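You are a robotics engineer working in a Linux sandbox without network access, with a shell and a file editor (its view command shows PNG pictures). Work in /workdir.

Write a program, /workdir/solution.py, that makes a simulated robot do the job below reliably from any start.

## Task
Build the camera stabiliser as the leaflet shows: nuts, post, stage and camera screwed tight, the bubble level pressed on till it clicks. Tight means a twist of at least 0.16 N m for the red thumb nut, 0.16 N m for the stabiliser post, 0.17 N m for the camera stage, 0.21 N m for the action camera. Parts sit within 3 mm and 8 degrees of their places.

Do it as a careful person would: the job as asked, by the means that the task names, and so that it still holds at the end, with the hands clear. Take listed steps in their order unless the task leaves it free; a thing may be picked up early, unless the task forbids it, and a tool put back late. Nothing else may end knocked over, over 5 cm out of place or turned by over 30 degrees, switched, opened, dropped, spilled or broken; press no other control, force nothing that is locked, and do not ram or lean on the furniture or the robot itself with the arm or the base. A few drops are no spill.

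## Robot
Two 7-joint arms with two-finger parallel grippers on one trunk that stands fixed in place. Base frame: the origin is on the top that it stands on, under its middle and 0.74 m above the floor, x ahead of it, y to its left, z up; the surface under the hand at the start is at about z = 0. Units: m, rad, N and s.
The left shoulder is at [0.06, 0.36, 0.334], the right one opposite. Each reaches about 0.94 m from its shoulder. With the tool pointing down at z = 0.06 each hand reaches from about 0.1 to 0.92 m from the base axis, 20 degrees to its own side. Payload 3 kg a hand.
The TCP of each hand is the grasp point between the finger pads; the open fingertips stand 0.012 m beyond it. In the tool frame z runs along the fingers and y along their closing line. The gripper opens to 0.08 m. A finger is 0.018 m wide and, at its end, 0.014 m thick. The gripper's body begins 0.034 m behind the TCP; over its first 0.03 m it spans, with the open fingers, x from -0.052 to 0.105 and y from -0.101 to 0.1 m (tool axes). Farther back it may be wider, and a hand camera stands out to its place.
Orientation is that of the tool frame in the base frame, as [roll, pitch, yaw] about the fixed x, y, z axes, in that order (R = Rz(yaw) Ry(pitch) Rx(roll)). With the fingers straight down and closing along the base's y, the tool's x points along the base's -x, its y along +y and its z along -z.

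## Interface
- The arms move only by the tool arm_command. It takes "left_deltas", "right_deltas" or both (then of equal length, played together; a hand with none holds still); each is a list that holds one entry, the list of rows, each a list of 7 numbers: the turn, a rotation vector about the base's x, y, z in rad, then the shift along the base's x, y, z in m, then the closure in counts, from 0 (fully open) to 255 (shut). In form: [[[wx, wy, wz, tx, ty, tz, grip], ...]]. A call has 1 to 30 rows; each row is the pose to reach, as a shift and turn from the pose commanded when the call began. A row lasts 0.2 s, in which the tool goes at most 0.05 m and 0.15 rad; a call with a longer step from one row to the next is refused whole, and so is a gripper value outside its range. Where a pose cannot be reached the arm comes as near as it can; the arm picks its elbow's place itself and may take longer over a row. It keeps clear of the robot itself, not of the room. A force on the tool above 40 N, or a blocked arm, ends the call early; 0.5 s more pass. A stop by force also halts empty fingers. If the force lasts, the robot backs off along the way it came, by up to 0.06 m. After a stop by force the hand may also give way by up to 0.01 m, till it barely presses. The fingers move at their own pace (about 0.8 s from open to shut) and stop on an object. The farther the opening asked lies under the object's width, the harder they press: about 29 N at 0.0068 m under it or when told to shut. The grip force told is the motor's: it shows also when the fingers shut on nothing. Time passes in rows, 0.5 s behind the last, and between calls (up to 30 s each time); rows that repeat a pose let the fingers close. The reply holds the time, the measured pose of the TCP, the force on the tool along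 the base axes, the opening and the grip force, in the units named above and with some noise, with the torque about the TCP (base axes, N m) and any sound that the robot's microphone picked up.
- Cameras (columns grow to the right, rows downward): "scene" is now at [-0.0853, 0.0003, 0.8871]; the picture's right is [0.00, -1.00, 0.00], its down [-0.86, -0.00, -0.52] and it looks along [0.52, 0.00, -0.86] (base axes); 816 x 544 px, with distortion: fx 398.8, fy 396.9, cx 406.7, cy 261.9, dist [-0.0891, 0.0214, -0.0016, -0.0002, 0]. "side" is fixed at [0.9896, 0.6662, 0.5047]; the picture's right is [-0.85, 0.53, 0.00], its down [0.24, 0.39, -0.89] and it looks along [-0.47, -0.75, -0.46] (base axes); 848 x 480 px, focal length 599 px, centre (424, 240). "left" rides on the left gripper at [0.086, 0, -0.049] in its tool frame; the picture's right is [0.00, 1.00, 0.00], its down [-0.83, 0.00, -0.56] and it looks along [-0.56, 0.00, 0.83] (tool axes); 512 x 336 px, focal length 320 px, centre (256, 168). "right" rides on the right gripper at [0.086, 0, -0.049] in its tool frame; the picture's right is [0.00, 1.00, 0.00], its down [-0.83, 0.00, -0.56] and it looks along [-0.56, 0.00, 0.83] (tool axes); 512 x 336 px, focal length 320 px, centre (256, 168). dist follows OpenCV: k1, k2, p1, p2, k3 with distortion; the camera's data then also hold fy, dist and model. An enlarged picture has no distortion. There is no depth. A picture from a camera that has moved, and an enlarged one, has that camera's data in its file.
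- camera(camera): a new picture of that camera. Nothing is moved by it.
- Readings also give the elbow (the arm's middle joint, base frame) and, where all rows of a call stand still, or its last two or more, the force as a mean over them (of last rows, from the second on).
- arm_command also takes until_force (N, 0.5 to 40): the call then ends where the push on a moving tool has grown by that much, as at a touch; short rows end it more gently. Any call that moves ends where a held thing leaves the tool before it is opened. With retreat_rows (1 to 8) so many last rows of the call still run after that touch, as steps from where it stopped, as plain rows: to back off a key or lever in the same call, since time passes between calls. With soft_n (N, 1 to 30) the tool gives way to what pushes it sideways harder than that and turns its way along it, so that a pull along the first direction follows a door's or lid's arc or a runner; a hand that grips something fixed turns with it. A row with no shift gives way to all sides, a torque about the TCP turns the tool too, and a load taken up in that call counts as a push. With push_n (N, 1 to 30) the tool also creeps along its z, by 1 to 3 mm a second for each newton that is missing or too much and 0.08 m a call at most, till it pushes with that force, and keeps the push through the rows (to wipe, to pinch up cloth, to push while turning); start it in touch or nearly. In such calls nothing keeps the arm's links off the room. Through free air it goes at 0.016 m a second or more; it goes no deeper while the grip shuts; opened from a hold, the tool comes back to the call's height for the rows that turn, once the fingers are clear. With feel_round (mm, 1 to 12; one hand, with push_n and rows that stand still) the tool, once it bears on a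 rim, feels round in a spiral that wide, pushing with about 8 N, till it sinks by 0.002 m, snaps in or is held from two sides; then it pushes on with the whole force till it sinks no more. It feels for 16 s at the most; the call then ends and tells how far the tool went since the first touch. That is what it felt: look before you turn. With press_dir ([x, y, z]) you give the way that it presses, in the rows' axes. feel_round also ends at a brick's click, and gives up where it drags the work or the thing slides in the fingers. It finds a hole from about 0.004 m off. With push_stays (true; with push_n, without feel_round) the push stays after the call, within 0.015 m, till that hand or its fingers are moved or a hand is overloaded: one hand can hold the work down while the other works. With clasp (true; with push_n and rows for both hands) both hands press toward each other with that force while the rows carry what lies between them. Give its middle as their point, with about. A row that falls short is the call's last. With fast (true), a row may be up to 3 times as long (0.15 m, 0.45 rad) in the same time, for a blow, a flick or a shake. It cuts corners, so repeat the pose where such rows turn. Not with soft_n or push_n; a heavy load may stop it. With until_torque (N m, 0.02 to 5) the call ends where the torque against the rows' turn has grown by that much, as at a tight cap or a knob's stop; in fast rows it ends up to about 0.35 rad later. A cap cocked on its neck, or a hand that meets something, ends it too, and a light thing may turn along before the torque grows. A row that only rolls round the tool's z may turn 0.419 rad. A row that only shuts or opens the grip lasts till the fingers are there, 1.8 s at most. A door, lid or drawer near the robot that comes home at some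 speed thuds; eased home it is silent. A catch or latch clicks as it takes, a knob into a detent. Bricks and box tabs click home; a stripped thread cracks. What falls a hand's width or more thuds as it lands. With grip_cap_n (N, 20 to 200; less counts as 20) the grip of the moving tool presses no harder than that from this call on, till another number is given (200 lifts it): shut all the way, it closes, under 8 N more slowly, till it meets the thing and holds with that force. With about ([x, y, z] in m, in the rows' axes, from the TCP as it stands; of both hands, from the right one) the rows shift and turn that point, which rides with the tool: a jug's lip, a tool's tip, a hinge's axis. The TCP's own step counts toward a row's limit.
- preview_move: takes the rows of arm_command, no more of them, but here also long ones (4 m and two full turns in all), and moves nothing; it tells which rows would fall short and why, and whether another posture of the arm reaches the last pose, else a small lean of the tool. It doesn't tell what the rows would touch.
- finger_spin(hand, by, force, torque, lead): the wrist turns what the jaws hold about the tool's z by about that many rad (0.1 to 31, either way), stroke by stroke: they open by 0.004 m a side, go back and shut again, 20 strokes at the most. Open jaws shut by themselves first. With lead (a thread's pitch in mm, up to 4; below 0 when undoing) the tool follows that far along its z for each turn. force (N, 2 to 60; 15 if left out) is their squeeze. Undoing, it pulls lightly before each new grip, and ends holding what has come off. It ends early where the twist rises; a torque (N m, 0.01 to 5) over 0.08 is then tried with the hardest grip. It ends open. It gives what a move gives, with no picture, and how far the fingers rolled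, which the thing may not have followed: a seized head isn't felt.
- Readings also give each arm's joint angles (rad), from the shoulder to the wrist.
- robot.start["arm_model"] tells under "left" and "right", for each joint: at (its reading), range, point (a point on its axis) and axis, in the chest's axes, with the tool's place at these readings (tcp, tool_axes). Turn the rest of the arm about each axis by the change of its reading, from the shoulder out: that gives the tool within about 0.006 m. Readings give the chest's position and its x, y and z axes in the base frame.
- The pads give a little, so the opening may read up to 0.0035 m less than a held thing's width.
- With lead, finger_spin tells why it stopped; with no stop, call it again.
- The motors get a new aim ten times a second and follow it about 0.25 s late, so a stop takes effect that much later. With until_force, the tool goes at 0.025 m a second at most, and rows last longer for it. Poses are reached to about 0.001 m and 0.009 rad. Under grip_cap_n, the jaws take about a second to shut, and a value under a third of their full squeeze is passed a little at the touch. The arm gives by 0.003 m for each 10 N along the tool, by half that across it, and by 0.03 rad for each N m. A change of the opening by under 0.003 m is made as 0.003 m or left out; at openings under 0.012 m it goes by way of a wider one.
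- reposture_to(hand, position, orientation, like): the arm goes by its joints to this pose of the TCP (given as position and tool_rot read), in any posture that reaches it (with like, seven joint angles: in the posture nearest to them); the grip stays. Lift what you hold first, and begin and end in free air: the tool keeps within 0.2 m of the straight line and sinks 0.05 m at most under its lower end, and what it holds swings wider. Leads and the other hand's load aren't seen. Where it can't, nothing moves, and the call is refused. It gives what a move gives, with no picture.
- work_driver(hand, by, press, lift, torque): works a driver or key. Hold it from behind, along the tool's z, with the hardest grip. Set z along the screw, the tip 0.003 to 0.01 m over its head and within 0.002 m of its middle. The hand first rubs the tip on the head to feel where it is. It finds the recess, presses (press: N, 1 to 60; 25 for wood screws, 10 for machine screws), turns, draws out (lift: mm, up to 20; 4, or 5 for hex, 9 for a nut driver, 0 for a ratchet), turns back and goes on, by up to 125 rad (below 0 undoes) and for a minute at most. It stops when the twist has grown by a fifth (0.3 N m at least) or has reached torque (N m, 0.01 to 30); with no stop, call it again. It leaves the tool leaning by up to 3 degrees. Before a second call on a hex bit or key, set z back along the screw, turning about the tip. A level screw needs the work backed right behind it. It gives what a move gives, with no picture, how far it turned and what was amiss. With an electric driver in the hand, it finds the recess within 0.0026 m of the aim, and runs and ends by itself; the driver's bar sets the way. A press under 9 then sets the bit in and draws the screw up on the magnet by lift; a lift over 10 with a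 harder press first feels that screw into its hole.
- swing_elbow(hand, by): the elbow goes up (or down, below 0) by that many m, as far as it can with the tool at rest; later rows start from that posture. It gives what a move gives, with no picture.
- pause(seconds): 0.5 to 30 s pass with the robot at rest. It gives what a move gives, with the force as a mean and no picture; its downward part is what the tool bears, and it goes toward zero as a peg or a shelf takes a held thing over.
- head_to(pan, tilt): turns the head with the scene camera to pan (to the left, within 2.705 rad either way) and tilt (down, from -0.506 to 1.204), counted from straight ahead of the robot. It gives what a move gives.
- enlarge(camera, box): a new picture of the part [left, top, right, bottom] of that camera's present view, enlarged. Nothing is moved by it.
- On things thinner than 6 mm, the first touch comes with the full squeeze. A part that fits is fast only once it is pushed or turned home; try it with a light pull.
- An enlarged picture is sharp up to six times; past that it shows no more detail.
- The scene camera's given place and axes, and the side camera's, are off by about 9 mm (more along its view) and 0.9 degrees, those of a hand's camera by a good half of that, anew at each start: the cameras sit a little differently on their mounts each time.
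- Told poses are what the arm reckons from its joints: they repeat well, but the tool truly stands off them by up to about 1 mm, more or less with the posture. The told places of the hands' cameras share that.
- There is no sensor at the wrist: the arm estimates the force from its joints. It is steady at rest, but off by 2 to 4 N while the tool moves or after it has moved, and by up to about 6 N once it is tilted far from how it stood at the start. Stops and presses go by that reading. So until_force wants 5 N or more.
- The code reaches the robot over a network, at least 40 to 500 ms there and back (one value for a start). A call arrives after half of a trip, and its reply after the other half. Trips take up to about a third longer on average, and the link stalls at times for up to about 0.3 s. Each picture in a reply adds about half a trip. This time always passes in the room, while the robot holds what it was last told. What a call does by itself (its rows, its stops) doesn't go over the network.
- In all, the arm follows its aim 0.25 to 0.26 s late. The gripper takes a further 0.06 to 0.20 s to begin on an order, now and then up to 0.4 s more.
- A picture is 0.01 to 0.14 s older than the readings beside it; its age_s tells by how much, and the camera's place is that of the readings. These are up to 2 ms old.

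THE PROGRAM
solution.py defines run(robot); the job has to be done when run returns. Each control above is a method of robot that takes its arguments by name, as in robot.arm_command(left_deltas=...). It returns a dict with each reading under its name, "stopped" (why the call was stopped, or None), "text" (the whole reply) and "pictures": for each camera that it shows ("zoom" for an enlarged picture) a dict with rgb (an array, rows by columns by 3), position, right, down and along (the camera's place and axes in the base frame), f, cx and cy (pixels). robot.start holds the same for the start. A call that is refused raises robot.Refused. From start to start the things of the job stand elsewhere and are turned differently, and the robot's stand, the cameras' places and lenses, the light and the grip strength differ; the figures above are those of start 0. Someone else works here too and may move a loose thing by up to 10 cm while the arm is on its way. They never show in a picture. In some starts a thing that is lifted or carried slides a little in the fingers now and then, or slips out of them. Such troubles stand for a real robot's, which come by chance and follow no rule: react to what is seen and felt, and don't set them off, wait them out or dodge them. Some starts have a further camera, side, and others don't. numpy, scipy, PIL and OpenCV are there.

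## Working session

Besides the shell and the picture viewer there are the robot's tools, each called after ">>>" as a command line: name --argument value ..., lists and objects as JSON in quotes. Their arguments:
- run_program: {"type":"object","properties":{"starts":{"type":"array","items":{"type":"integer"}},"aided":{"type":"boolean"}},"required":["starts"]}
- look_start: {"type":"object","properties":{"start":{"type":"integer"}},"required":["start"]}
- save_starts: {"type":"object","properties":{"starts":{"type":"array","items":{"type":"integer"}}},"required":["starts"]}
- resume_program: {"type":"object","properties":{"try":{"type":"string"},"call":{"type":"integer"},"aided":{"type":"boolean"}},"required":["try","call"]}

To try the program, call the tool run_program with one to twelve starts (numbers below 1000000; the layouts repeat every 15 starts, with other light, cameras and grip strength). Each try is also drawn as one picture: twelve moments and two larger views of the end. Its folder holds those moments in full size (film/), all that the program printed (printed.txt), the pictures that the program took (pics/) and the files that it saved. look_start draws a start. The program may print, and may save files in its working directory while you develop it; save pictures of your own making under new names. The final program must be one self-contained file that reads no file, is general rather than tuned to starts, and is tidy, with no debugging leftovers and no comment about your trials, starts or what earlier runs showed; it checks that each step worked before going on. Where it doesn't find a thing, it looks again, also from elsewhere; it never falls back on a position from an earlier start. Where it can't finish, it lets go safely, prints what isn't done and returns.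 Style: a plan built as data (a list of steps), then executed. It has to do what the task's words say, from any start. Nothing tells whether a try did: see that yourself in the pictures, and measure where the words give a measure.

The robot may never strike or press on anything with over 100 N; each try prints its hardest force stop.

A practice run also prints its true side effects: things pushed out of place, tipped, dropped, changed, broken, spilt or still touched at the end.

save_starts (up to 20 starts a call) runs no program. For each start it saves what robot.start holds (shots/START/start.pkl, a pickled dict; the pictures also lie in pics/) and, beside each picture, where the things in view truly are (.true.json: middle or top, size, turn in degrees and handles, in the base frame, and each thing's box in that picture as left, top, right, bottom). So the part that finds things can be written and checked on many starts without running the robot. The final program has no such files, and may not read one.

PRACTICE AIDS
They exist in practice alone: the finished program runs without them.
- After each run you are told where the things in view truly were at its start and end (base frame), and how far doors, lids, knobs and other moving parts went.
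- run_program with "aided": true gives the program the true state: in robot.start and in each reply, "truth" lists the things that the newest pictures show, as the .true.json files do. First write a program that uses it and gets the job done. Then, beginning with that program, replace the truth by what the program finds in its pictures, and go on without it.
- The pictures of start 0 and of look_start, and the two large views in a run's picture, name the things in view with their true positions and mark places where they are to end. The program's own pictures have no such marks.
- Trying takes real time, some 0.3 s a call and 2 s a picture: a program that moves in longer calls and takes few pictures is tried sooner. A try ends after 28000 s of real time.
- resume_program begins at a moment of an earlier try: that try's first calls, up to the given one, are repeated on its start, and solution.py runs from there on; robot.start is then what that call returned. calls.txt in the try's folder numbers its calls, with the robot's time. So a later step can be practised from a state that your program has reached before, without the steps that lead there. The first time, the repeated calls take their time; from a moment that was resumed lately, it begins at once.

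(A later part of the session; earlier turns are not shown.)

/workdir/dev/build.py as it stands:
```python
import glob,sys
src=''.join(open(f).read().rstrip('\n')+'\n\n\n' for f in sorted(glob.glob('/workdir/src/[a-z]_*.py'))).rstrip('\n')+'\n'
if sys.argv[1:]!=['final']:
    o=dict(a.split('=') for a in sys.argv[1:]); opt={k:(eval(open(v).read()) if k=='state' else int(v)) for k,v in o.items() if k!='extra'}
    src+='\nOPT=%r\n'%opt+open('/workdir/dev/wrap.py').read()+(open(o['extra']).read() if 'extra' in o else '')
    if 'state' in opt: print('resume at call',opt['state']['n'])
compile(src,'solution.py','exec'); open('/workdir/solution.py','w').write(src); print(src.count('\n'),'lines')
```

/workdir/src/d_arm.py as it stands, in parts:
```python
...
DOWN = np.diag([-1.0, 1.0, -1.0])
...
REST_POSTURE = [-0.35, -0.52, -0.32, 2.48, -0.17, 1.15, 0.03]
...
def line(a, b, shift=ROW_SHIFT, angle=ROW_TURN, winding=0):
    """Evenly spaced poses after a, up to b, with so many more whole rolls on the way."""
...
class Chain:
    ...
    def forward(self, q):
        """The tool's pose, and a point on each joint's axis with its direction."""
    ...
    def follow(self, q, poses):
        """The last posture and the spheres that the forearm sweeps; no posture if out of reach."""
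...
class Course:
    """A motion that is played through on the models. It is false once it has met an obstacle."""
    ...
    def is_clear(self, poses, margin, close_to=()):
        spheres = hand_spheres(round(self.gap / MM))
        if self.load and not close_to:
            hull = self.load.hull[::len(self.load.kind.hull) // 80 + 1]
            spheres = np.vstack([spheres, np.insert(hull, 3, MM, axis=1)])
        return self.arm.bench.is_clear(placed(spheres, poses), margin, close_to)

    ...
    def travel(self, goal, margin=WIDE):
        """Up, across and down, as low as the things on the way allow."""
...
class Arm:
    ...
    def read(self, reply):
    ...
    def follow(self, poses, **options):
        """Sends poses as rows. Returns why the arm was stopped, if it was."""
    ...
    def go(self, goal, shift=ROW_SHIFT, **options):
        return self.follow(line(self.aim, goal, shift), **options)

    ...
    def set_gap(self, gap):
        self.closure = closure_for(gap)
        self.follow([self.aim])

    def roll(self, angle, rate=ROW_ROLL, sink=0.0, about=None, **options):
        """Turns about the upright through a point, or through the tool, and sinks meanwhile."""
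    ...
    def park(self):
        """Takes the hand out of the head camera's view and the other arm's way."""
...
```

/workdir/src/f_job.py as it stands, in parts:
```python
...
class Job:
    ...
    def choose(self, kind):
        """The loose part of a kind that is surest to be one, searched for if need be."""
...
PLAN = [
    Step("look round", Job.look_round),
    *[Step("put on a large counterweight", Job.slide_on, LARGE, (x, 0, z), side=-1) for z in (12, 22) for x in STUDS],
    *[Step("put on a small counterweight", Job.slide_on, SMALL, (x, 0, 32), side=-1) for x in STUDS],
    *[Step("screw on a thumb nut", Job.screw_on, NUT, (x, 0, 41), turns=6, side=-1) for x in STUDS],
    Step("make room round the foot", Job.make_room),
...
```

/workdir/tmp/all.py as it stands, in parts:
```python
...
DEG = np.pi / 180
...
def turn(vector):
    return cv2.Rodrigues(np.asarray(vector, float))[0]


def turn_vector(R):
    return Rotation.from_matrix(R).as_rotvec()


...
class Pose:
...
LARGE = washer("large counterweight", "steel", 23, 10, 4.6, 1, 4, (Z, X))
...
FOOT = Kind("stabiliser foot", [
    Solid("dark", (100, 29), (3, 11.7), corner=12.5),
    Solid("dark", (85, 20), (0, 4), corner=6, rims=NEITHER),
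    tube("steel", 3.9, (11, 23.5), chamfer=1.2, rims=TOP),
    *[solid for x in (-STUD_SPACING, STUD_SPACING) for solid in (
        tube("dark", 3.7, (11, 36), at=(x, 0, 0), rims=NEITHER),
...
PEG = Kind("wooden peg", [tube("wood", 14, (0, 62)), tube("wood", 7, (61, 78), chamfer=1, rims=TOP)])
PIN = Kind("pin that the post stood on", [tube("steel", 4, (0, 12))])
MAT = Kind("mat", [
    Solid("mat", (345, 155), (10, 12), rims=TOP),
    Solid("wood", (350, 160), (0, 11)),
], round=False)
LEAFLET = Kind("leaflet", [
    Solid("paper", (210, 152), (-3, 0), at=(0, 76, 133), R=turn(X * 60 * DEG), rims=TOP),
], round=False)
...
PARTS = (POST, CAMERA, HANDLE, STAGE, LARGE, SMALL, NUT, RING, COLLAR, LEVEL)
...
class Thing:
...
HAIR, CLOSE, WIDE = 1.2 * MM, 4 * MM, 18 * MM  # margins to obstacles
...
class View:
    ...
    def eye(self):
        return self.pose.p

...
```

```bash
cd /workdir; cat > dev/off.py <<'E'
exec(open('/workdir/dev/load.py').read())
KINDS={k.name:k for k in (*PARTS,FOOT,PEG,PIN,MAT,LEAFLET)}
class Fake:
    class Refused(Exception): pass
def ik(arm,q,pose,n=30):
    q=np.array(q,float)
    for p in line(arm.chain.forward(q)[0],pose,.02,.05):
        for _ in range(3):
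            tool,points,axes=arm.chain.forward(q); J=np.vstack([np.cross(axes,tool.p-points).T,axes.T])
            q=q+J.T@np.linalg.solve(J@J.T+1e-6*np.eye(6),np.r_[p.p-tool.p,turn_vector(p.R@tool.R.T)])
    return q
def at_berth(a):
    a.q=ik(a,REST_POSTURE,a.berth); a.pose=a.aim=a.berth; a.gap=.08
def load(f):
    st=eval(open(f).read()); r=Fake(); r.start=st['start']
    for p in r.start['pictures'].values(): p['rgb']=np.zeros(p['rgb'],'u1')
    job=Job(r,PLAN); b=job.bench; T=lambda ts:[Thing(KINDS[n],Pose(p,R),s) for n,p,R,s in ts]
    b.mat,=T(st['mat']); b.fixtures,b.built,b.loose=T(st['fixtures']),T(st['built']),T(st['loose']); job.to_do=job.to_do[-st['left']:]
    for a in job.arms: at_berth(a)
    return job
E
cat > dev/o1.py <<'E'
exec(open('/workdir/dev/off.py').read())
job=load('runs/016_start15/state03.txt'); b=job.bench; arm=job.arms[0]; print(arm.q, arm.chain.range.T, arm.shoulder)
thing=job.choose(LARGE); print(thing.centre)
centre=thing.centre; distance=0.17+1.5*thing.kind.radius
for yaw,farther,tip in product(np.arange(0,360,30)*DEG,(0,.11),(0,20,-15)):
    R=turn(Z*yaw)@turn(-Y*tip*DEG)@DOWN; pose=Pose(centre-R@arm.lens(Z*(distance+farther)),R)
    c=Course(arm,.08); ok=c.is_clear([pose],WIDE)
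    q,fa=arm.chain.follow(arm.q,line(arm.pose,pose))
    print(round(yaw/DEG),farther,tip,pose.p,ok,bool(c.travel(pose)),q, None if q is None else b.is_clear(fa,WIDE), ik(arm,arm.q,pose))
E
python dev/o1.py
```

```text
[-0.353 -0.513 -0.323  2.483 -0.171  1.155  0.033] [[-2.862 -1.728 -2.862  0.105 -2.862 -0.576 -3.648]
 [ 2.862  1.728  2.862  3.037  2.862  3.124  2.077]] [ 0.06  -0.36   0.334]
[ 0.309 -0.321  0.005]
0 0 0 [ 0.28  -0.32   0.125] True False None None [ 0.189 -0.576 -0.028  3.276 -0.035  0.442  0.198]
0 0 20 [ 0.241 -0.32   0.108] True False None None [ 3.983  2.77   0.463  3.074  0.028 -2.419  3.598]
0 0 -15 [ 0.312 -0.32   0.128] True False None None [ 0.145 -0.314 -0.005  3.002  0.053  0.714  0.096]
0 0.11 0 [ 0.219 -0.321  0.216] True False None None [ 0.21  -1.589  0.079  3.339  0.081  1.392  0.194]
0 0.11 20 [ 0.152 -0.321  0.172] True False None None [-49.035  24.259 -13.239  -0.921  16.109  52.137  -7.225]
0 0.11 -15 [ 0.276 -0.321  0.232] True False None None [ 0.108 -0.814  0.048  3.004  0.075  1.211  0.101]
30 0 0 [ 0.284 -0.335  0.125] True False None None [ 0.181 -0.568 -0.172  3.268 -0.216  0.445 -0.293]
30 0 20 [ 0.25  -0.354  0.108] True False None None [-0.04  -0.581 -0.534  3.536 -0.29  -0.061 -0.757]
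30 0 -15 [ 0.312 -0.319  0.128] True False None None [ 0.208 -0.32  -0.014  3.009 -0.136  0.706 -0.214]
30 0.11 0 [ 0.231 -0.366  0.216] True False None None [ 0.043 -1.51  -0.169  3.321 -0.173  1.333 -0.45 ]
30 0.11 20 [ 0.173 -0.399  0.172] True False None None [-31.687 -15.31   29.226 104.058 -18.634  41.963 -23.834]
30 0.11 -15 [ 0.281 -0.337  0.232] True False None None [ 0.181 -0.817 -0.009  3.009 -0.102  1.199 -0.299]
60 0 0 [ 0.295 -0.345  0.125] True False None None [ 0.209 -0.523 -0.312  3.231 -0.369  0.439 -0.774]
60 0 20 [ 0.275 -0.38   0.108] True False None None [ 0.17  -0.543 -0.894  3.342 -0.325  0.214 -1.367]
60 0 -15 [ 0.311 -0.318  0.128] True False None None [ 0.267 -0.355 -0.04   3.05  -0.338  0.656 -0.526]
60 0.11 0 [ 0.264 -0.399  0.216] True False None None [ 0.027 -1.191 -0.362  3.222 -0.375  1.116 -0.988]
60 0.11 20 [ 0.231 -0.457  0.172] True False None None [-0.404 -1.132 -0.873  3.283 -0.525  0.996 -1.541]
60 0.11 -15 [ 0.293 -0.349  0.232] True False None None [ 0.251 -0.841 -0.076  3.032 -0.277  1.142 -0.702]
90 0 0 [ 0.309 -0.349  0.125] True False None None [ 0.291 -0.467 -0.443  3.179 -0.477  0.434 -1.242]
90 0 20 [ 0.309 -0.389  0.108] True False None None [ 0.5   -0.442 -1.021  3.129 -0.148  0.416 -1.875]
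90 0 -15 [ 0.309 -0.317  0.128] True False None None [ 0.301 -0.41  -0.089  3.115 -0.563  0.567 -0.853]
90 0.11 0 [ 0.309 -0.411  0.216] True False None None [ 0.157 -0.907 -0.492  3.091 -0.474  0.952 -1.443]
90 0.11 20 [ 0.309 -0.478  0.172] True False None None [ 0.176 -0.651 -0.943  2.969 -0.308  0.833 -1.937]
90 0.11 -15 [ 0.309 -0.354  0.232] True False None None [ 0.317 -0.879 -0.164  3.066 -0.444  1.051 -1.113]
120 0 0 [ 0.323 -0.346  0.125] True False None None [ 0.414 -0.421 -0.564  3.127 -0.547  0.434 -1.699]
120 0 20 [ 0.343 -0.38   0.108] True True [ 0.7   -0.245 -0.961  2.942  0.097  0.586 -2.404] True [ 0.702 -0.246 -0.964  2.942  0.095  0.586 -2.403]
120 0 -15 [ 0.307 -0.318  0.128] True False None None [ 0.285 -0.464 -0.17   3.183 -0.817  0.442 -1.216]
120 0.11 0 [ 0.355 -0.399  0.216] True False None None [ 0.344 -0.714 -0.579  2.971 -0.492  0.861 -1.874]
120 0.11 20 [ 0.388 -0.457  0.172] True True [ 0.448 -0.272 -0.857  2.714  0.017  0.882 -2.47 ] True [ 0.447 -0.272 -0.856  2.714  0.018  0.882 -2.471]
120 0.11 -15 [ 0.326 -0.349  0.232] True False None None [ 0.38  -0.919 -0.283  3.101 -0.596  0.942 -1.541]
150 0 0 [ 0.334 -0.335  0.125] True False None None [-0.475 -0.426  0.811  3.075  0.716  0.475  3.296]
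150 0 20 [ 0.368 -0.355  0.108] True True None None [-0.537 -0.063  0.509  2.8    0.291  0.729  3.382]
150 0 -15 [ 0.306 -0.319  0.128] True False None None [-0.192 -0.548  0.987  3.242  0.972  0.244  3.454]
150 0.11 0 [ 0.388 -0.366  0.216] True True None None [-0.635 -0.622  0.705  2.879  0.533  0.837  3.258]
150 0.11 20 [ 0.446 -0.399  0.172] True True None None [-0.508 -0.033  0.359  2.525  0.164  0.981  3.4  ]
150 0.11 -15 [ 0.338 -0.337  0.232] True False None None [-0.403 -1.132  0.856  3.116  0.8    0.89   3.308]
180 0 0 [ 0.338 -0.321  0.125] True False None None [-0.376 -0.386  0.727  3.067  0.621  0.444  2.881]
180 0 20 [ 0.377 -0.321  0.108] True True None None [-0.473 -0.017  0.586  2.744  0.069  0.761  3.194]
180 0 -15 [ 0.306 -0.321  0.128] True False None None [ 0.113 -0.435  0.543  3.269  1.042  0.075  2.745]
180 0.11 0 [ 0.4   -0.321  0.216] True True None None [-0.505 -0.556  0.694  2.841  0.486  0.807  2.901]
180 0.11 20 [ 0.467 -0.321  0.172] True True None None [-0.392  0.039  0.477  2.438  0.014  1.017  3.22 ]
180 0.11 -15 [ 0.342 -0.321  0.232] True False None None [-0.286 -1.042  0.699  3.134  0.797  0.798  2.8  ]
210 0 0 [ 0.334 -0.306  0.125] True False None None [-0.254 -0.374  0.637  3.077  0.552  0.428  2.456]
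210 0 20 [ 0.368 -0.287  0.108] True True None None [-0.462 -0.033  0.734  2.759 -0.094  0.748  2.966]
210 0 -15 [ 0.307 -0.322  0.128] True False None None [ 0.259 -0.457  0.2    3.262  1.021  0.125  2.065]
210 0.11 0 [ 0.388 -0.275  0.216] True True None None [-0.355 -0.568  0.685  2.852  0.488  0.811  2.515]
210 0.11 20 [ 0.446 -0.242  0.172] True True None None [-0.367  0.024  0.69   2.46  -0.098  1.008  3.01 ]
210 0.11 -15 [ 0.338 -0.304  0.232] True False None None [-0.186 -0.983  0.532  3.133  0.764  0.803  2.289]
240 0 0 [ 0.324 -0.296  0.125] True False None None [-0.116 -0.388  0.534  3.107  0.494  0.419  2.021]
240 0 20 [ 0.344 -0.262  0.108] True True None None [-0.486 -0.144  0.939  2.852 -0.134  0.667  2.644]
240 0 -15 [ 0.308 -0.323  0.128] True False None None [ 0.166 -0.48   0.09   3.229  0.848  0.306  1.541]
240 0.11 0 [ 0.355 -0.242  0.216] True True None None [-0.18  -0.648  0.654  2.911  0.515  0.841  2.102]
240 0.11 20 [ 0.388 -0.184  0.172] True True None None [-0.427 -0.147  0.995  2.591 -0.053  0.939  2.676]
240 0.11 -15 [ 0.326 -0.292  0.232] True False None None [-0.117 -0.945  0.383  3.116  0.687  0.885  1.802]
270 0 0 [ 0.309 -0.292  0.125] True False None None [ 0.02  -0.425  0.411  3.153  0.42   0.415  1.58 ]
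270 0 20 [ 0.309 -0.252  0.108] True False None None [-0.335 -0.332  1.009  3.011 -0.006  0.52   2.196]
270 0 -15 [ 0.309 -0.324  0.128] True False None None [ 0.086 -0.444  0.036  3.162  0.638  0.474  1.111]
270 0.11 0 [ 0.309 -0.23   0.216] True False None None [ 0.014 -0.795  0.588  3.012  0.528  0.905  1.676]
270 0.11 20 [ 0.309 -0.163  0.172] True False None None [-0.192 -0.503  1.071  2.806  0.247  0.866  2.15 ]
270 0.11 -15 [ 0.309 -0.288  0.232] True False None None [-0.068 -0.907  0.264  3.085  0.566  0.998  1.346]
300 0 0 [ 0.295 -0.295  0.125] True False None None [ 0.13  -0.48   0.27   3.206  0.307  0.418  1.135]
300 0 20 [ 0.275 -0.261  0.108] False False None None [-0.022 -0.469  0.872  3.215  0.049  0.334  1.777]
300 0 -15 [ 0.311 -0.323  0.128] True False None None [ 0.067 -0.385  0.009  3.088  0.434  0.598  0.743]
300 0.11 0 [ 0.264 -0.242  0.216] True False None None [ 0.196 -1.018  0.478  3.141  0.478  1.018  1.243]
300 0.11 20 [ 0.231 -0.184  0.172] False False None None [ 0.321 -0.82   0.943  3.083  0.438  0.86   1.737]
300 0.11 -15 [ 0.293 -0.292  0.232] True False None None [-0.018 -0.866  0.174  3.049  0.416  1.104  0.917]
330 0 0 [ 0.284 -0.306  0.125] True False None None [ 0.185 -0.539  0.121  3.252  0.149  0.429  0.677]
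330 0 20 [ 0.25  -0.286  0.108] True False None None [ 0.203 -0.604  0.574  3.433 -0.132  0.116  1.365]
330 0 -15 [ 0.312 -0.322  0.128] True False None None [ 0.094 -0.337 -0.001  3.03   0.24   0.678  0.411]
330 0.11 0 [ 0.231 -0.275  0.216] True False None None [ 0.294 -1.326  0.31   3.267  0.323  1.207  0.776]
330 0.11 20 [ 0.173 -0.242  0.172] False False None None [ 1.177 -1.585  0.399  3.467  0.055  1.303  1.67 ]
330 0.11 -15 [ 0.281 -0.304  0.232] True False None None [ 0.04  -0.832  0.105  3.019  0.249  1.178  0.504]
```

```bash
cd /workdir; sed -n 9288,9412p runs/016_start25/log.txt | cut -c1-250 | sed 's/ arm_//; s/until_//' | awk 'NR<30 || NR>55' | cut -c1-215 | head -75
```

```text
 9144 9818.7  === STEP 10 screw on the post wall 16329
 9144 9818.7  > fetch 
 9145 9823.0   . r n3 g0  p [489.  -68.  279.8] yaw -30.0 tilt 0.1 F [0.1, -1.0, -0.9] T [-0.13, -0.11, -0.42] gap 79.7 gf 0 q  
 9146 9824.3   . r n3 g0  p [488.6 -67.9 380.6] yaw -30.0 tilt 0.1 F [0.6, -0.8, -1.2] T [-0.25, -0.19, -0.28] gap 79.7 gf 0 q  
 9147 9826.7   . r repo n1 g0  p [ 360.  -621.   360.4] yaw -34.2 tilt 0.2 F [0.3, -1.2, -2.0] T [-0.14, 0.03, -0.46] gap 79.7 gf 0 q  
 9147 9826.7   > calibrate left
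 9148 9832.0    . l n17 g0  p [492.3  16.  223.4] yaw -90.0 tilt 15.0 F [-0.3, -1.1, -1.4] T [0.32, -0.18, 0.16] gap 80.0 gf 0 q [ 0.4  0.2  0.3  2.  -0.3  1.1 -0.7] 
 9150 9838.3    . l n20 g0  p [483.1  35.6 155.7] yaw 55.0 tilt 0.2 F [-0.6, -0.3, -1.4] T [0.18, -0.2, 0.25] gap 80.0 gf 0 q [ 0.6  0.2  0.1  2.3 -0.   0.6  1.6] 
 9152 9841.1    . l n8 g0  p [501.4 -73.5 105.7] yaw -0.0 tilt 0.3 F [-0.9, -1.6, -2.5] T [0.26, 0.0, 0.27] gap 80.0 gf 0 q  
 9154 9844.0    . l n9 g0  p [511.1  62.4 112.1] yaw -10.2 tilt 12.2 F [-1.9, -2.2, -1.5] T [0.28, -0.3, 0.01] gap 80.0 gf 0 q [ 0.3  0.4  0.3  2.1 -0.   0.8  0.4] 
 9156 9847.7    . l n12 g0  p [493.5  45.7 189.4] yaw -90.0 tilt 0.2 F [-1.2, -2.6, -3.0] T [0.45, -0.24, 0.11] gap 80.0 gf 0 q [ 0.1  0.2  0.5  2.3 -0.1  0.7 -0.8] 
 9158 9850.3    . l n7 g0  p [514.5 -37.4 134.7] yaw -130.1 tilt 10.1 F [-0.7, -1.1, -1.7] T [0.04, -0.08, 0.27] gap 80.0 gf 0 q  
 9160 9853.0    . l n7 g0  p [498.4  29.  122.5] yaw -175.0 tilt 0.1 F [0.3, -1.2, -0.4] T [0.26, -0.18, 0.08] gap 80.0 gf 0 q  
 9161 9853.0    mount [-3.7  2.5 -0.6] [ 0.3  0.3 -0.6] [132.3 119.7  98.2]
 9161 9853.0    mat [506.1  -1.5   0. ] yaw 89.7 tilt 0.0 s0.53
 9161 9853.0    leaflet [276.4 -61.7   0.1] yaw 85.3 tilt 0.0 s0.36
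 9161 9853.0    wooden peg [419.6 275.2  12. ] yaw -0.1 tilt 0.0 s0.52
 9161 9853.0    stabiliser foot [494.6  -2.6  12. ] yaw 88.1 tilt 0.0 s0.00 | err [ 0.6  1.4 -0.1] true yaw 88.0 tilt 0
 9161 9853.0    large counterweight [497.1  69.4  24. ] yaw 88.1 tilt 0.0 s0.56 | err [ 0.1  1.4 -0. ] true yaw 35.0 tilt 0
 9161 9853.0    large counterweight [492.2 -74.6  24. ] yaw 88.1 tilt 0.0 s0.57 | err [ 0.2  1.4 -0. ] true yaw -77.0 tilt 0
 9161 9853.0    large counterweight [497.1  69.4  34. ] yaw 88.1 tilt 0.0 s0.65 | err [1.1 1.4 0. ] true yaw -19.0 tilt 0
 9161 9853.0    large counterweight [492.2 -74.6  34. ] yaw 88.1 tilt 0.0 s0.57 | err [ 0.2  0.4 -0. ] true yaw 106.0 tilt 0
 9161 9853.0    small counterweight [497.1  69.4  44. ] yaw 88.1 tilt 0.0 s0.82 | err [1.1 1.4 0.5] true yaw -66.0 tilt 0
 9161 9853.0    small counterweight [492.2 -74.6  44. ] yaw 88.1 tilt 0.0 s0.78 | err [1.2 0.4 0.5] true yaw -125.0 tilt 0
 9161 9853.0    red thumb nut [497.1  69.4  53. ] yaw 88.1 tilt 0.0 s0.61 | err [ 1.1  1.4 -0. ] true yaw -153.0 tilt 0
 9161 9853.0    red thumb nut [492.2 -74.6  53. ] yaw 88.1 tilt 0.0 s0.54 | err [ 1.2  1.4 -0. ] true yaw -168.0 tilt 0
 9161 9853.0    action camera [584.9 289.2  39.3] yaw 128.7 tilt 90.6 s0.63 | err [4.  2.2 3.9] true yaw -51.0 tilt 90
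 9161 9853.0    stabiliser post [409.9 200.9  12. ] yaw 0.2 tilt 0.0 s0.52 | err [-0.1  0.9 -0.5] true yaw 90.0 tilt 0
 9161 9853.0    bearing ring [460.4 349.1  12. ] yaw -2.2 tilt 0.0 s0.78 | err [ 1.4  0.1 -0. ] true yaw 58.0 tilt 0
 9178 9885.5   . l n3 g255 {'force': 8} p [496.9  -3.4 182. ] yaw 61.7 tilt 0.0 F [-0.7, -1.8, -1.2] T [0.26, -0.21, 0.18] gap 13.9 gf 30 q  stopped in row 3 (left hand): the force on the tool changed by as much as 
 9179 9886.8   . l n3 g255  p [496.2  -2.5 210.6] yaw 61.7 tilt 0.0 F [-0.4, -1.0, -1.9] T [0.16, -0.15, 0.06] gap 13.9 gf 30 q  
 9179 9886.8   > line_up left 
 9180 9886.8    likeness measure_load 0.53 stabiliser post [495.2  -1.4  65.5] yaw 151.8 tilt 0.4 s0.50 | err [0.4 0.1 1. ] true yaw -118.0 tilt 0
 9180 9886.8    likeness line_up 0.48 stabiliser foot [494.4  -2.6  12. ] yaw 88.0 tilt 0.0 s0.00 | err [ 0.4  1.4 -0.1] true yaw 88.0 tilt 0
 9180 9886.8    tip [494.4  -2.6  35.5] home [495.6  -2.2 168.9] yaw -118.3 tilt 179.6 load [  0.4   1.8 144.9] yaw 89.9 tilt 179.6 foot [494.4  -2.6  12. ] yaw 88.0 tilt 0.0
 9181 9888.7   . l n3 g255  p [495.9  -2.2 183.4] yaw 61.7 tilt 0.5 F [-0.9, -1.3, -3.2] T [0.17, -0.22, 0.28] gap 13.9 gf 29 q  
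 9182 9890.0   . l n3 g255 {'force': 8} p [496.2  -2.5 181.5] yaw 61.7 tilt 0.6 F [-0.6, -1.6, -3.1] T [0.07, -0.05, 0.17] gap 13.9 gf 30 q  stopped in row 3 (left hand): the force on the tool changed by as much as 
 9183 9896.5   . l n3 g255 {'push_n': 8, 'feel_round': 4} p [496.2  -4.2 175.1] yaw 61.5 tilt 0.4 F [-2.2, -1.6, -1.8] T [0.27, -0.07, 0.13] gap 13.9 gf 30 q  the left tool went since the first touch: [0.0007, -0.00
 9184 9897.8   . l n2 g255 {'force': 8} p [496.   -4.3 175. ] yaw 61.5 tilt 0.4 F [-1.6, -1.0, -1.5] T [0.28, -0.08, 0.15] gap 13.9 gf 30 q  stopped in row 2 (left hand): the force on the tool changed by as much as 
 9184 9897.8  > turn_tight left   
 9185 9904.9   . l n30 g255 {'torque': 0.35} p [494.7  -4.5 174.2] yaw -177.2 tilt 0.5 F [2.6, -1.1, -3.0] T [0.21, -0.21, 0.16] gap 13.9 gf 30 q [-0.4  0.6  1.2  2.1 -0.8  0.9 -1.9] 
 9186 9907.4   . l n9 g255 {'torque': 0.35} p [494.5  -4.9 173.8] yaw 111.2 tilt 0.3 F [-2.9, -3.9, -1.9] T [0.21, -0.2, 0.16] gap 13.9 gf 30 q [-0.5  0.8  1.3  2.1 -1.   1.  -3. ] 
 9187 9908.5   . l n1 g172  p [495.6  -3.9 174. ] yaw 111.2 tilt 0.3 F [-1.2, -1.4, -1.9] T [0.16, -0.29, 0.15] gap 26.0 gf 0 q  
 9188 9909.4   . l n1 g172  p [494.6  -4.9 173.9] yaw 111.2 tilt 0.3 F [-0.9, -0.9, -1.8] T [0.1, -0.26, 0.18] gap 26.0 gf 0 q  
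 9189 9912.7   . l n13 g172  p [495.1  -4.4 174.1] yaw 35.8 tilt 0.2 F [-0.2, -0.7, -2.1] T [0.14, -0.1, 0.22] gap 26.0 gf 0 q [ 0.2  0.3  0.5  2.1 -0.2  0.7  1.5] 
 9190 9914.0   . l n1 g255  p [494.8  -4.6 173.3] yaw 35.5 tilt 0.1 F [-2.0, 0.7, -2.5] T [0.15, -0.19, 0.26] gap 13.6 gf 30 q  
 9191 9917.4   . l n13 g255 {'torque': 0.35} p [495.   -4.4 172.2] yaw 109.9 tilt 0.1 F [-1.9, -0.5, -0.8] T [0.28, -0.18, 0.16] gap 13.6 gf 30 q [-0.5  0.8  1.3  2.1 -1.   1.  -3. ] 
 9192 9918.5   . l n1 g172  p [495.5  -4.5 173.4] yaw 110.0 tilt 0.1 F [-1.0, -0.8, -0.8] T [0.13, -0.16, 0.11] gap 25.7 gf 0 q  
 9193 9919.4   . l n1 g172  p [495.4  -4.5 173.2] yaw 110.0 tilt 0.1 F [-1.0, -1.0, -0.8] T [0.15, -0.15, 0.12] gap 25.7 gf 0 q  
 9194 9922.7   . l n13 g172  p [495.   -4.5 172.9] yaw 35.9 tilt 0.1 F [-0.5, -1.5, -2.6] T [0.16, -0.04, 0.22] gap 25.7 gf 0 q [ 0.2  0.3  0.5  2.1 -0.2  0.7  1.5] 
 9195 9924.0   . l n1 g255  p [494.8  -4.6 172.8] yaw 35.1 tilt 0.1 F [-0.8, -1.0, -2.2] T [0.24, 0.08, 0.16] gap 13.9 gf 30 q  
 9196 9927.4   . l n13 g255 {'torque': 0.35} p [495.   -5.  171.6] yaw 110.3 tilt 0.4 F [-1.4, -0.8, -2.2] T [0.24, -0.41, 0.09] gap 13.9 gf 30 q [-0.5  0.8  1.3  2.1 -1.   1.1 -3. ] 
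 9197 9928.5   . l n1 g172  p [494.9  -5.  171.5] yaw 110.4 tilt 0.3 F [-1.0, -1.4, -2.4] T [0.26, -0.16, 0.06] gap 26.0 gf 0 q  
 9198 9929.4   . l n1 g172  p [494.9  -5.  171.5] yaw 110.4 tilt 0.3 F [-0.9, -1.4, -2.4] T [0.27, -0.14, 0.06] gap 26.0 gf 0 q  
 9199 9932.7   . l n13 g172  p [495.4  -5.1 172. ] yaw 35.2 tilt 0.1 F [-1.6, -1.6, -2.7] T [0.25, -0.23, 0.14] gap 26.0 gf 0 q [ 0.2  0.3  0.5  2.1 -0.2  0.7  1.5] 
 9200 9934.0   . l n1 g255  p [494.9  -4.7 171.9] yaw 34.8 tilt 0.1 F [-3.0, -1.0, -2.1] T [0.23, -0.21, 0.13] gap 13.9 gf 30 q  
 9201 9938.1   . l n13 g255 {'torque': 0.35} p [495.5  -5.1 170.8] yaw 110.0 tilt 0.2 F [-0.5, -0.9, -1.7] T [0.2, -0.18, 0.01] gap 13.9 gf 30 q [-0.5  0.8  1.3  2.1 -1.   1.  -3. ] 
 9202 9939.2   . l n1 g172  p [495.4  -5.1 170.8] yaw 110.2 tilt 0.2 F [-0.2, -0.6, -1.7] T [0.05, -0.2, 0.0] gap 26.0 gf 0 q  
 9203 9940.1   . l n1 g172  p [495.4  -5.1 170.8] yaw 110.2 tilt 0.2 F [-0.2, -0.4, -1.7] T [0.06, -0.2, 0.0] gap 26.0 gf 0 q  
 9204 9943.5   . l n13 g172  p [495.5  -5.1 171. ] yaw 35.4 tilt 0.3 F [-1.0, -1.1, -2.0] T [0.21, -0.12, 0.08] gap 26.0 gf 0 q [ 0.2  0.3  0.5  2.1 -0.2  0.7  1.5] 
 9205 9944.8   . l n1 g255  p [495.3  -4.8 170.8] yaw 35.1 tilt 0.3 F [-1.3, 0.6, -2.2] T [0.13, -0.16, 0.17] gap 13.9 gf 30 q  
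 9206 9951.5   . l n30 g255 {'torque': 0.35} p [495.1  -4.6 170. ] yaw -169.0 tilt 0.1 F [0.3, -0.7, -2.3] T [0.2, 0.02, 0.24] gap 13.9 gf 30 q [-0.4  0.6  1.1  2.1 -0.7  0.9 -1.8] 
 9207 9955.0   . l n12 g255 {'torque': 0.35} p [494.9  -4.7 169.6] yaw 109.7 tilt 0.0 F [-0.9, -0.9, -1.5] T [0.32, -0.12, 0.27] gap 13.9 gf 30 q [-0.5  0.8  1.3  2.1 -1.   1.  -3.1] 
 9208 9956.1   . l n1 g172  p [495.   -4.7 169.6] yaw 109.7 tilt 0.0 F [-0.1, -1.0, -1.7] T [0.31, -0.12, 0.11] gap 26.0 gf 0 q  
 9209 9957.0   . l n1 g172  p [494.9  -4.7 169.6] yaw 109.7 tilt 0.0 F [-0.2, -0.8, -1.8] T [0.28, -0.13, 0.11] gap 26.0 gf 0 q  
 9210 9960.5   . l n13 g172  p [495.4  -4.8 170.3] yaw 35.3 tilt 0.2 F [-0.6, -2.0, -2.4] T [0.22, -0.19, 0.07] gap 26.0 gf 0 q [ 0.2  0.3  0.5  2.1 -0.3  0.7  1.5] 
 9211 9961.8   . l n1 g255  p [495.2  -4.7 170.1] yaw 35.1 tilt 0.2 F [-1.6, -0.9, -2.8] T [0.2, -0.26, 0.04] gap 13.6 gf 30 q  
 9212 9962.9   . l n30 g255 {'torque': 0.35} p [495.4  -4.4 170.1] yaw 31.4 tilt 0.2 F [-0.5, -1.8, -3.0] T [0.29, -0.24, 0.22] gap 13.9 gf 30 q [ 0.2  0.3  0.5  2.1 -0.3  0.7  1.4] stopped in row 2 (left hand): the
 9213 9967.6   . l n16 g255 {'torque': 0.35} p [495.6  -4.4 170.1] yaw 23.4 tilt 0.2 F [-1.1, -1.7, -2.8] T [0.31, -0.3, 0.32] gap 13.9 gf 30 q [ 0.1  0.3  0.6  2.1 -0.3  0.7  1.3] 
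 9214 9968.7   . l n1 g172  p [495.6  -4.4 170.1] yaw 22.8 tilt 0.2 F [-0.9, -1.7, -2.9] T [0.24, -0.29, 0.07] gap 26.0 gf 0 q  
 9215 9969.6   . l n1 g172  p [494.6  -4.4 170. ] yaw 22.8 tilt 0.2 F [-0.9, -1.7, -3.1] T [0.31, -0.27, 0.07] gap 26.0 gf 0 q  
 9216 9970.7   . l n2 g172  p [494.8  -5.3 170.6] yaw 60.1 tilt 0.1 F [-1.2, -2.1, -1.9] T [0.31, -0.19, 0.14] gap 26.0 gf 0 q  
 9217 9971.8   . l n1 g255  p [494.8  -5.  170.1] yaw 59.9 tilt 0.1 F [-1.3, -1.7, -2.4] T [0.28, -0.29, 0.13] gap 13.9 gf 30 q  
 9218 9973.3   . l n30 g255 {'torque': 0.35} p [494.6  -5.  170.1] yaw 45.4 tilt 0.1 F [-0.5, -2.0, -1.7] T [0.14, -0.18, 0.22] gap 13.9 gf 30 q [ 0.2  0.3  0.5  2.1 -0.2  0.7  1.6] stopped in row 3 (left hand): the
 9219 9979.2   . l n16 g255 {'torque': 0.35} p [494.7  -4.9 170.1] yaw 37.3 tilt 0.1 F [-0.7, -0.8, -2.9] T [0.2, -0.09, 0.48] gap 13.9 gf 30 q [ 0.2  0.3  0.5  2.1 -0.2  0.7  1.5] 
```

```bash
cd /workdir; grep -rh -i "finger_spin\|rolled\|twist" runs/0*/printed.txt runs/0*/calls.txt runs/0*/*.txt 2>/dev/null | cut -c1-330 | sort | uniq -c | sort -rn | head -20; sed -n 9370,9412p runs/016_start25/log.txt | grep torque | cut -c1-140; grep -h "stopped in row" runs/016_start17/log.txt | grep torque | cut -c1-500 | head -3
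```

```text
      2 rolled l wall 105 t 163.8 [450.2 449.5 349.5] yaw 156.9 F [0.8 0.4 0.4] T [-0.06  0.09 -0.08] gap 0.0799 gf 0.2 
      2 rolled l wall 100 t 156.2 [450.4 448.4 349.7] yaw 172.0 F [ 0.6  0.5 -0.7] T [-0.08  0.03 -0.09] gap 0.0799 gf 0.1 
      2 finger_spin right t 296.4 p [ 0.488  -0.075   0.0664] F [ 1.1 -1.3  0.6] T [ 0.1   0.2  -0.08] gap 0.041 gf 0.0 stop the twist at the wrist rose to the torque asked for ['fingers rolled: 2.862', 'strokes: 4', 'stopped: the twist at the wrist rose to the torque asked for']
      2 finger_spin right t 268.1 p [ 0.4888 -0.0748  0.0662] F [-0.2 -1.2  0.7] T [0.11 0.04 0.05] gap 0.0416 gf 0.1 stop the twist at the wrist rose to the torque asked for ['fingers rolled: 7.086', 'strokes: 5', 'stopped: the twist at the wrist rose to the torque asked for']
      2 finger_spin right t 220.3 p [ 0.4889 -0.0751  0.0683] F [ 0.2 -1.3  0.8] T [ 0.13 -0.04  0.03] gap 0.0413 gf 0.1 stop None ['fingers rolled: 15.708', 'strokes: 6']
      2 finger_spin right t 158.2 p [ 0.4904 -0.0721  0.0718] F [ 0.2 -1.6  0.9] T [-0.01  0.08 -0.11] gap 0.0413 gf 0.1 stop None ['fingers rolled: 17.628', 'strokes: 7']
      2 60 296.4 s finger_spin
      2 58 268.1 s finger_spin
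      2 56 220.3 s finger_spin
      2 54 158.2 s finger_spin
 9201 9938.1   . l arm_ n13 g255 {'until_torque': 0.35} p [495.5  -5.1 170.8] yaw 110.0 tilt 0.2 F [-0.5, -0.9, -1.7] T [0.2, -0.18, 0.01] g
 9206 9951.5   . l arm_ n30 g255 {'until_torque': 0.35} p [495.1  -4.6 170. ] yaw -169.0 tilt 0.1 F [0.3, -0.7, -2.3] T [0.2, 0.02, 0.24] ga
 9207 9955.0   . l arm_ n12 g255 {'until_torque': 0.35} p [494.9  -4.7 169.6] yaw 109.7 tilt 0.0 F [-0.9, -0.9, -1.5] T [0.32, -0.12, 0.27] 
 9212 9962.9   . l arm_ n30 g255 {'until_torque': 0.35} p [495.4  -4.4 170.1] yaw 31.4 tilt 0.2 F [-0.5, -1.8, -3.0] T [0.29, -0.24, 0.22] g
 9213 9967.6   . l arm_ n16 g255 {'until_torque': 0.35} p [495.6  -4.4 170.1] yaw 23.4 tilt 0.2 F [-1.1, -1.7, -2.8] T [0.31, -0.3, 0.32] ga
 9218 9973.3   . l arm_ n30 g255 {'until_torque': 0.35} p [494.6  -5.  170.1] yaw 45.4 tilt 0.1 F [-0.5, -2.0, -1.7] T [0.14, -0.18, 0.22] g
 9219 9979.2   . l arm_ n16 g255 {'until_torque': 0.35} p [494.7  -4.9 170.1] yaw 37.3 tilt 0.1 F [-0.7, -0.8, -2.9] T [0.2, -0.09, 0.48] ga
 9224 9985.6   . l arm_ n30 g255 {'until_torque': 0.35} p [494.7  -4.6 170.1] yaw 40.5 tilt 0.1 F [-0.3, -1.0, -2.6] T [0.2, -0.2, 0.04] gap
 9225 9992.3   . l arm_ n16 g255 {'until_torque': 0.35} p [494.8  -4.5 170.1] yaw 32.6 tilt 0.1 F [-0.2, -1.7, -2.2] T [0.19, -0.18, 0.3] ga
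 9230 10008.5   . l arm_ n30 g255 {'until_torque': 0.35} p [494.6  -4.8 170.1] yaw -144.7 tilt 0.1 F [-1.8, -0.3, 1.7] T [-0.01, -0.11, 0.33
 9231 10012.6   . l arm_ n15 g255 {'until_torque': 0.35} p [494.6  -3.8 169.7] yaw 112.5 tilt 0.1 F [-2.5, 2.9, 1.8] T [0.05, -0.11, 0.38] g
 9236 10030.0   . l arm_ n30 g255 {'until_torque': 0.35} p [495.   -4.9 168.8] yaw -167.2 tilt 0.3 F [0.0, -0.8, -2.7] T [0.14, -0.23, 0.3] 
 9237 10033.9   . l arm_ n12 g255 {'until_torque': 0.35} p [494.9  -4.4 169. ] yaw 111.4 tilt 0.2 F [1.3, 0.5, -2.2] T [0.02, -0.27, 0.31] g
  269  476.3   . r arm_ n30 g255 {'until_torque': 0.35} p [496.6  72.   66.9] yaw -172.5 tilt 0.1 F [0.6, -0.4, 0.7] T [0.03, -0.05, -0.25] gap 26.9 gf 44 q [ 0.1  0.8  0.7  1.9 -0.8  0.8 -2. ] stopped in row 10 (right hand): the torque grew by the amount asked; the commanded pose is now the measured one
  275  488.2   . r arm_ n30 g255 {'until_torque': 0.35} p [496.8  71.9  67.2] yaw -95.2 tilt 0.1 F [-1.3, -0.1, 1.0] T [0.17, -0.21, -0.06] gap 26.0 gf 44 q [-0.1  0.9  0.9  1.9 -1.   0.9 -3.3] stopped in row 3 (right hand): the torque grew by the amount asked; the commanded pose is now the measured one
  276  489.5   . r arm_ n16 g255 {'until_torque': 0.35} p [496.8  71.9  67.2] yaw -95.3 tilt 0.1 F [-1.3, -0.6, 0.8] T [0.2, -0.15, 0.01] gap 26.0 gf 44 q [-0.1  0.9  0.9  1.9 -1.   0.9 -3.3] stopped in row 4 (right hand): the torque grew by the amount asked; the commanded pose is now the measured one
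```

```bash
cd /workdir; for s in 15 17 25; do grep -o "gap [0-9.]* gf [0-9]*" runs/016_start$s/log.txt | awk '$4>10{a[int($2/3)*3]=a[int($2/3)*3]" "$4} END{for(k in a) print k, substr(a[k],1,60)}' | sort -n; echo; done; sed -n 340,427p runs/016_start17/log.txt | grep -v "g255  p\|likeness" | sed 's/ arm_//; s/until_//' | cut -c1-150 | tail -32
```

```text
0  24 24 24 24 25
42  27
45  33 33 33 33 33 33 33 33 33 33 33 33 33 33 33 33 33 32 33 32

24  44 44 44 44 44 44 44 44 44 44 44 44 44 44 44 44 44 44 44 44
27  44 44 44
33  44 44 44 45 44 44 44 44 44 44 44 44
42  44 44 44 44 44 44 44 41 40 40 41 40 40 40 44 44 44 44 44 44
45  45 44 44 44 44 44 44 44 44 44 44 44 44 43 44 44 44 44 44 44

12  30 30 30 30 29 30 30 30 30 29 30 30 30 30 30 30 30 30 30 30
24  30 30 30 29 30 30 30 30 30 30 30 30 30 30 30 30 29 30 30 29
27  30 30 30 30 30 30 30 30 30 30 30 30 30 30 30 30 30 29 30 29
33  30 30 30 30 30 30 30 30 30 29 30 30 30 30
42  30 30 30 30 30 30 30 30 30 28 28 28 28 28 28 28 28 28
45  30 30 30 30 30 30 30 30 30 30 30 30 30 30

  247  418.7   . r n1 g134  p [496.   71.7  69.4] yaw -33.9 tilt 0.1 F [0.0, -1.0, -0.3] T [0.22, -0.07, -0.08] gap 37.4 gf 0 q  
  248  419.6   . r n1 g134  p [496.1  71.9  69.6] yaw -33.8 tilt 0.1 F [0.0, -1.2, -0.3] T [0.23, -0.07, -0.08] gap 37.4 gf 0 q  
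  249  422.7   . r n12 g134  p [496.5  71.7  69.6] yaw -113.0 tilt 0.2 F [0.7, -1.3, 0.3] T [0.14, 0.01, -0.13] gap 37.4 gf 0 q [-0.   0.9  0.9  1.9 -
  251  432.6   . r n30 g255 {'torque': 0.35} p [496.4  71.8  68.6] yaw 41.5 tilt 0.1 F [-0.1, -1.3, -0.7] T [0.11, -0.06, -0.07] gap 26.1 gf 44 q [ 0.
  252  435.5   . r n11 g255 {'torque': 0.35} p [496.4  72.2  68.5] yaw -33.9 tilt 0.0 F [0.0, -0.2, -0.4] T [0.15, -0.03, -0.05] gap 26.1 gf 44 q [ 0.
  253  436.5   . r n1 g134  p [496.4  72.2  68.4] yaw -33.8 tilt 0.0 F [0.1, -0.9, -0.4] T [0.14, -0.03, -0.03] gap 38.1 gf 0 q  
  254  437.4   . r n1 g134  p [496.4  72.2  68.4] yaw -33.8 tilt 0.0 F [0.1, -1.0, -0.3] T [0.14, -0.03, -0.03] gap 38.1 gf 0 q  
  255  440.7   . r n12 g134  p [496.2  71.6  68.5] yaw -112.7 tilt 0.2 F [0.8, -0.7, -0.1] T [0.09, 0.0, -0.01] gap 38.1 gf 0 q [-0.   0.9  0.9  1.9 -
  257  448.6   . r n30 g255 {'torque': 0.35} p [496.9  72.2  68.4] yaw 41.6 tilt 0.1 F [-1.1, -1.1, 0.3] T [-0.02, -0.27, -0.08] gap 26.3 gf 44 q [ 0.
  258  451.4   . r n11 g255 {'torque': 0.35} p [496.8  71.7  68.2] yaw -33.6 tilt 0.1 F [0.5, -1.6, 3.1] T [0.19, 0.03, 0.05] gap 26.3 gf 44 q [ 0.7  
  259  452.5   . r n1 g134  p [496.   72.   67.5] yaw -33.6 tilt 0.0 F [1.2, -1.7, 0.7] T [0.26, 0.07, -0.02] gap 38.3 gf 0 q  
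  260  453.4   . r n1 g134  p [496.1  72.1  67.7] yaw -33.6 tilt 0.1 F [1.2, -1.7, 0.6] T [0.26, 0.07, -0.03] gap 38.3 gf 0 q  
  261  456.6   . r n12 g134  p [496.2  72.6  67.5] yaw -112.8 tilt 0.2 F [0.5, -0.7, -0.1] T [0.08, -0.02, -0.08] gap 38.3 gf 0 q [-0.   0.9  0.9  1.9
  263  464.3   . r n30 g255 {'torque': 0.35} p [496.   71.9  67. ] yaw 41.7 tilt 0.2 F [-0.5, -0.4, -0.1] T [0.17, -0.2, -0.09] gap 26.9 gf 44 q [ 0.5
  264  467.1   . r n11 g255 {'torque': 0.35} p [496.   72.3  66.8] yaw -33.5 tilt 0.3 F [-0.1, -0.8, 0.9] T [0.11, -0.05, -0.06] gap 27.0 gf 44 q [ 0.
  265  468.2   . r n1 g134  p [496.1  72.   66.6] yaw -33.5 tilt 0.3 F [0.6, -0.9, 0.6] T [0.08, -0.01, -0.01] gap 38.0 gf 0 q  
  266  469.0   . r n1 g134  p [496.1  72.1  66.6] yaw -33.5 tilt 0.3 F [0.5, -1.0, 0.6] T [0.08, -0.01, -0.01] gap 38.0 gf 0 q  
  267  472.1   . r n12 g134  p [496.7  71.8  66.8] yaw -112.0 tilt 0.0 F [-0.6, -1.3, -0.4] T [0.19, -0.14, -0.09] gap 38.0 gf 0 q [-0.1  0.9  0.9  1.
  269  476.3   . r n30 g255 {'torque': 0.35} p [496.6  72.   66.9] yaw -172.5 tilt 0.1 F [0.6, -0.4, 0.7] T [0.03, -0.05, -0.25] gap 26.9 gf 44 q [ 0.
  270  482.2   . r n16 g255 {'torque': 0.35} p [496.7  72.   67.1] yaw 179.6 tilt 0.0 F [0.5, -0.6, 0.6] T [-0.07, 0.01, -0.02] gap 26.7 gf 44 q [ 0.1
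  271  483.6   . r n1 g134  p [496.7  72.   67. ] yaw 179.6 tilt 0.1 F [0.4, 0.0, 0.1] T [0.01, -0.01, -0.12] gap 37.7 gf 0 q  
  272  484.5   . r n1 g134  p [496.7  72.   67. ] yaw 179.6 tilt 0.1 F [0.4, 0.0, 0.0] T [0.01, -0.01, -0.12] gap 37.7 gf 0 q  
  273  485.9   . r n4 g134  p [496.7  72.3  67.5] yaw -87.6 tilt 0.1 F [-0.1, -0.7, 0.1] T [0.17, -0.14, -0.1] gap 37.7 gf 0 q  
  275  488.2   . r n30 g255 {'torque': 0.35} p [496.8  71.9  67.2] yaw -95.2 tilt 0.1 F [-1.3, -0.1, 1.0] T [0.17, -0.21, -0.06] gap 26.0 gf 44 q [-0.
  276  489.5   . r n16 g255 {'torque': 0.35} p [496.8  71.9  67.2] yaw -95.3 tilt 0.1 F [-1.3, -0.6, 0.8] T [0.2, -0.15, 0.01] gap 26.0 gf 44 q [-0.1 
  277  490.5  . r n1 g133  p [496.8  71.9  67.2] yaw -95.3 tilt 0.1 F [-0.7, -0.2, 0.2] T [0.11, -0.2, 0.01] gap 38.0 gf 0 q  
  278  491.8  . r n3 g133  p [497.   71.3 122.8] yaw -95.3 tilt 0.1 F [-0.1, -0.1, 0.4] T [-0.05, -0.07, -0.15] gap 38.0 gf 0 q  
  278  491.8  > sight right 
  279  498.7   . r n30 g0  p [491.8  71.3 143.9] yaw 23.9 tilt 0.2 F [-0.7, -1.4, 0.3] T [0.23, -0.15, -0.05] gap 80.0 gf 0 q [ 0.5  0.5  0.3  2.  -0.
  280  500.1   . r n4 g0  p [491.   71.7 145.4] yaw 0.0 tilt 0.2 F [-0.3, -0.6, 0.2] T [0.17, -0.02, -0.07] gap 80.0 gf 0 q  
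  281  500.1   height 1.1 red thumb nut [496.9  73.   54.1] yaw 90.4 tilt 0.0 s0.54 | err [0.9 1.  1.1] true yaw -94.0 tilt 0 foot [497.4   1.   12. ]
  281  500.1  === STEP 8 screw on a thumb nut wall 855
```

```bash
cd /workdir; cat > dev/x2.py <<'E'
def extra(job):
    for a in job.arms: a.park()
    for a in job.arms:
        a.go(Pose((.5,a.shoulder[1]*.2,.33),DOWN)); a.set_gap(0); gf=job.robot.pause(seconds=.5)[a.side+'_grip_force']; out=[]
        for th in (.12,.16,.2,.25):
            c=np.zeros(3,int)
            for k in range(6):
                a.aim=a.pose; a.go(Pose(a.aim.p,turn(Z*(2.2-.5*k))@DOWN)); a.roll(.3)
                c[0]+=bool(a.roll(-1.5,.12,until_torque=th)); c[1]+=bool(a.roll(-.4,.12,until_torque=th)); c[2]+=bool(a.roll(-.4,.06,until_torque=th))
            out.append('%s:%s'%(th,''.join(map(str,c))))
        T=[job.robot.pause(seconds=s)[a.side+'_ft_torque'][2] for s in (.5,.5,.5,.5,3,3,3,3)]
        print(a.side[0],gf,*out,T); a.park()
E
python dev/build.py extra=dev/x2.py
```

```text
1894 lines
```

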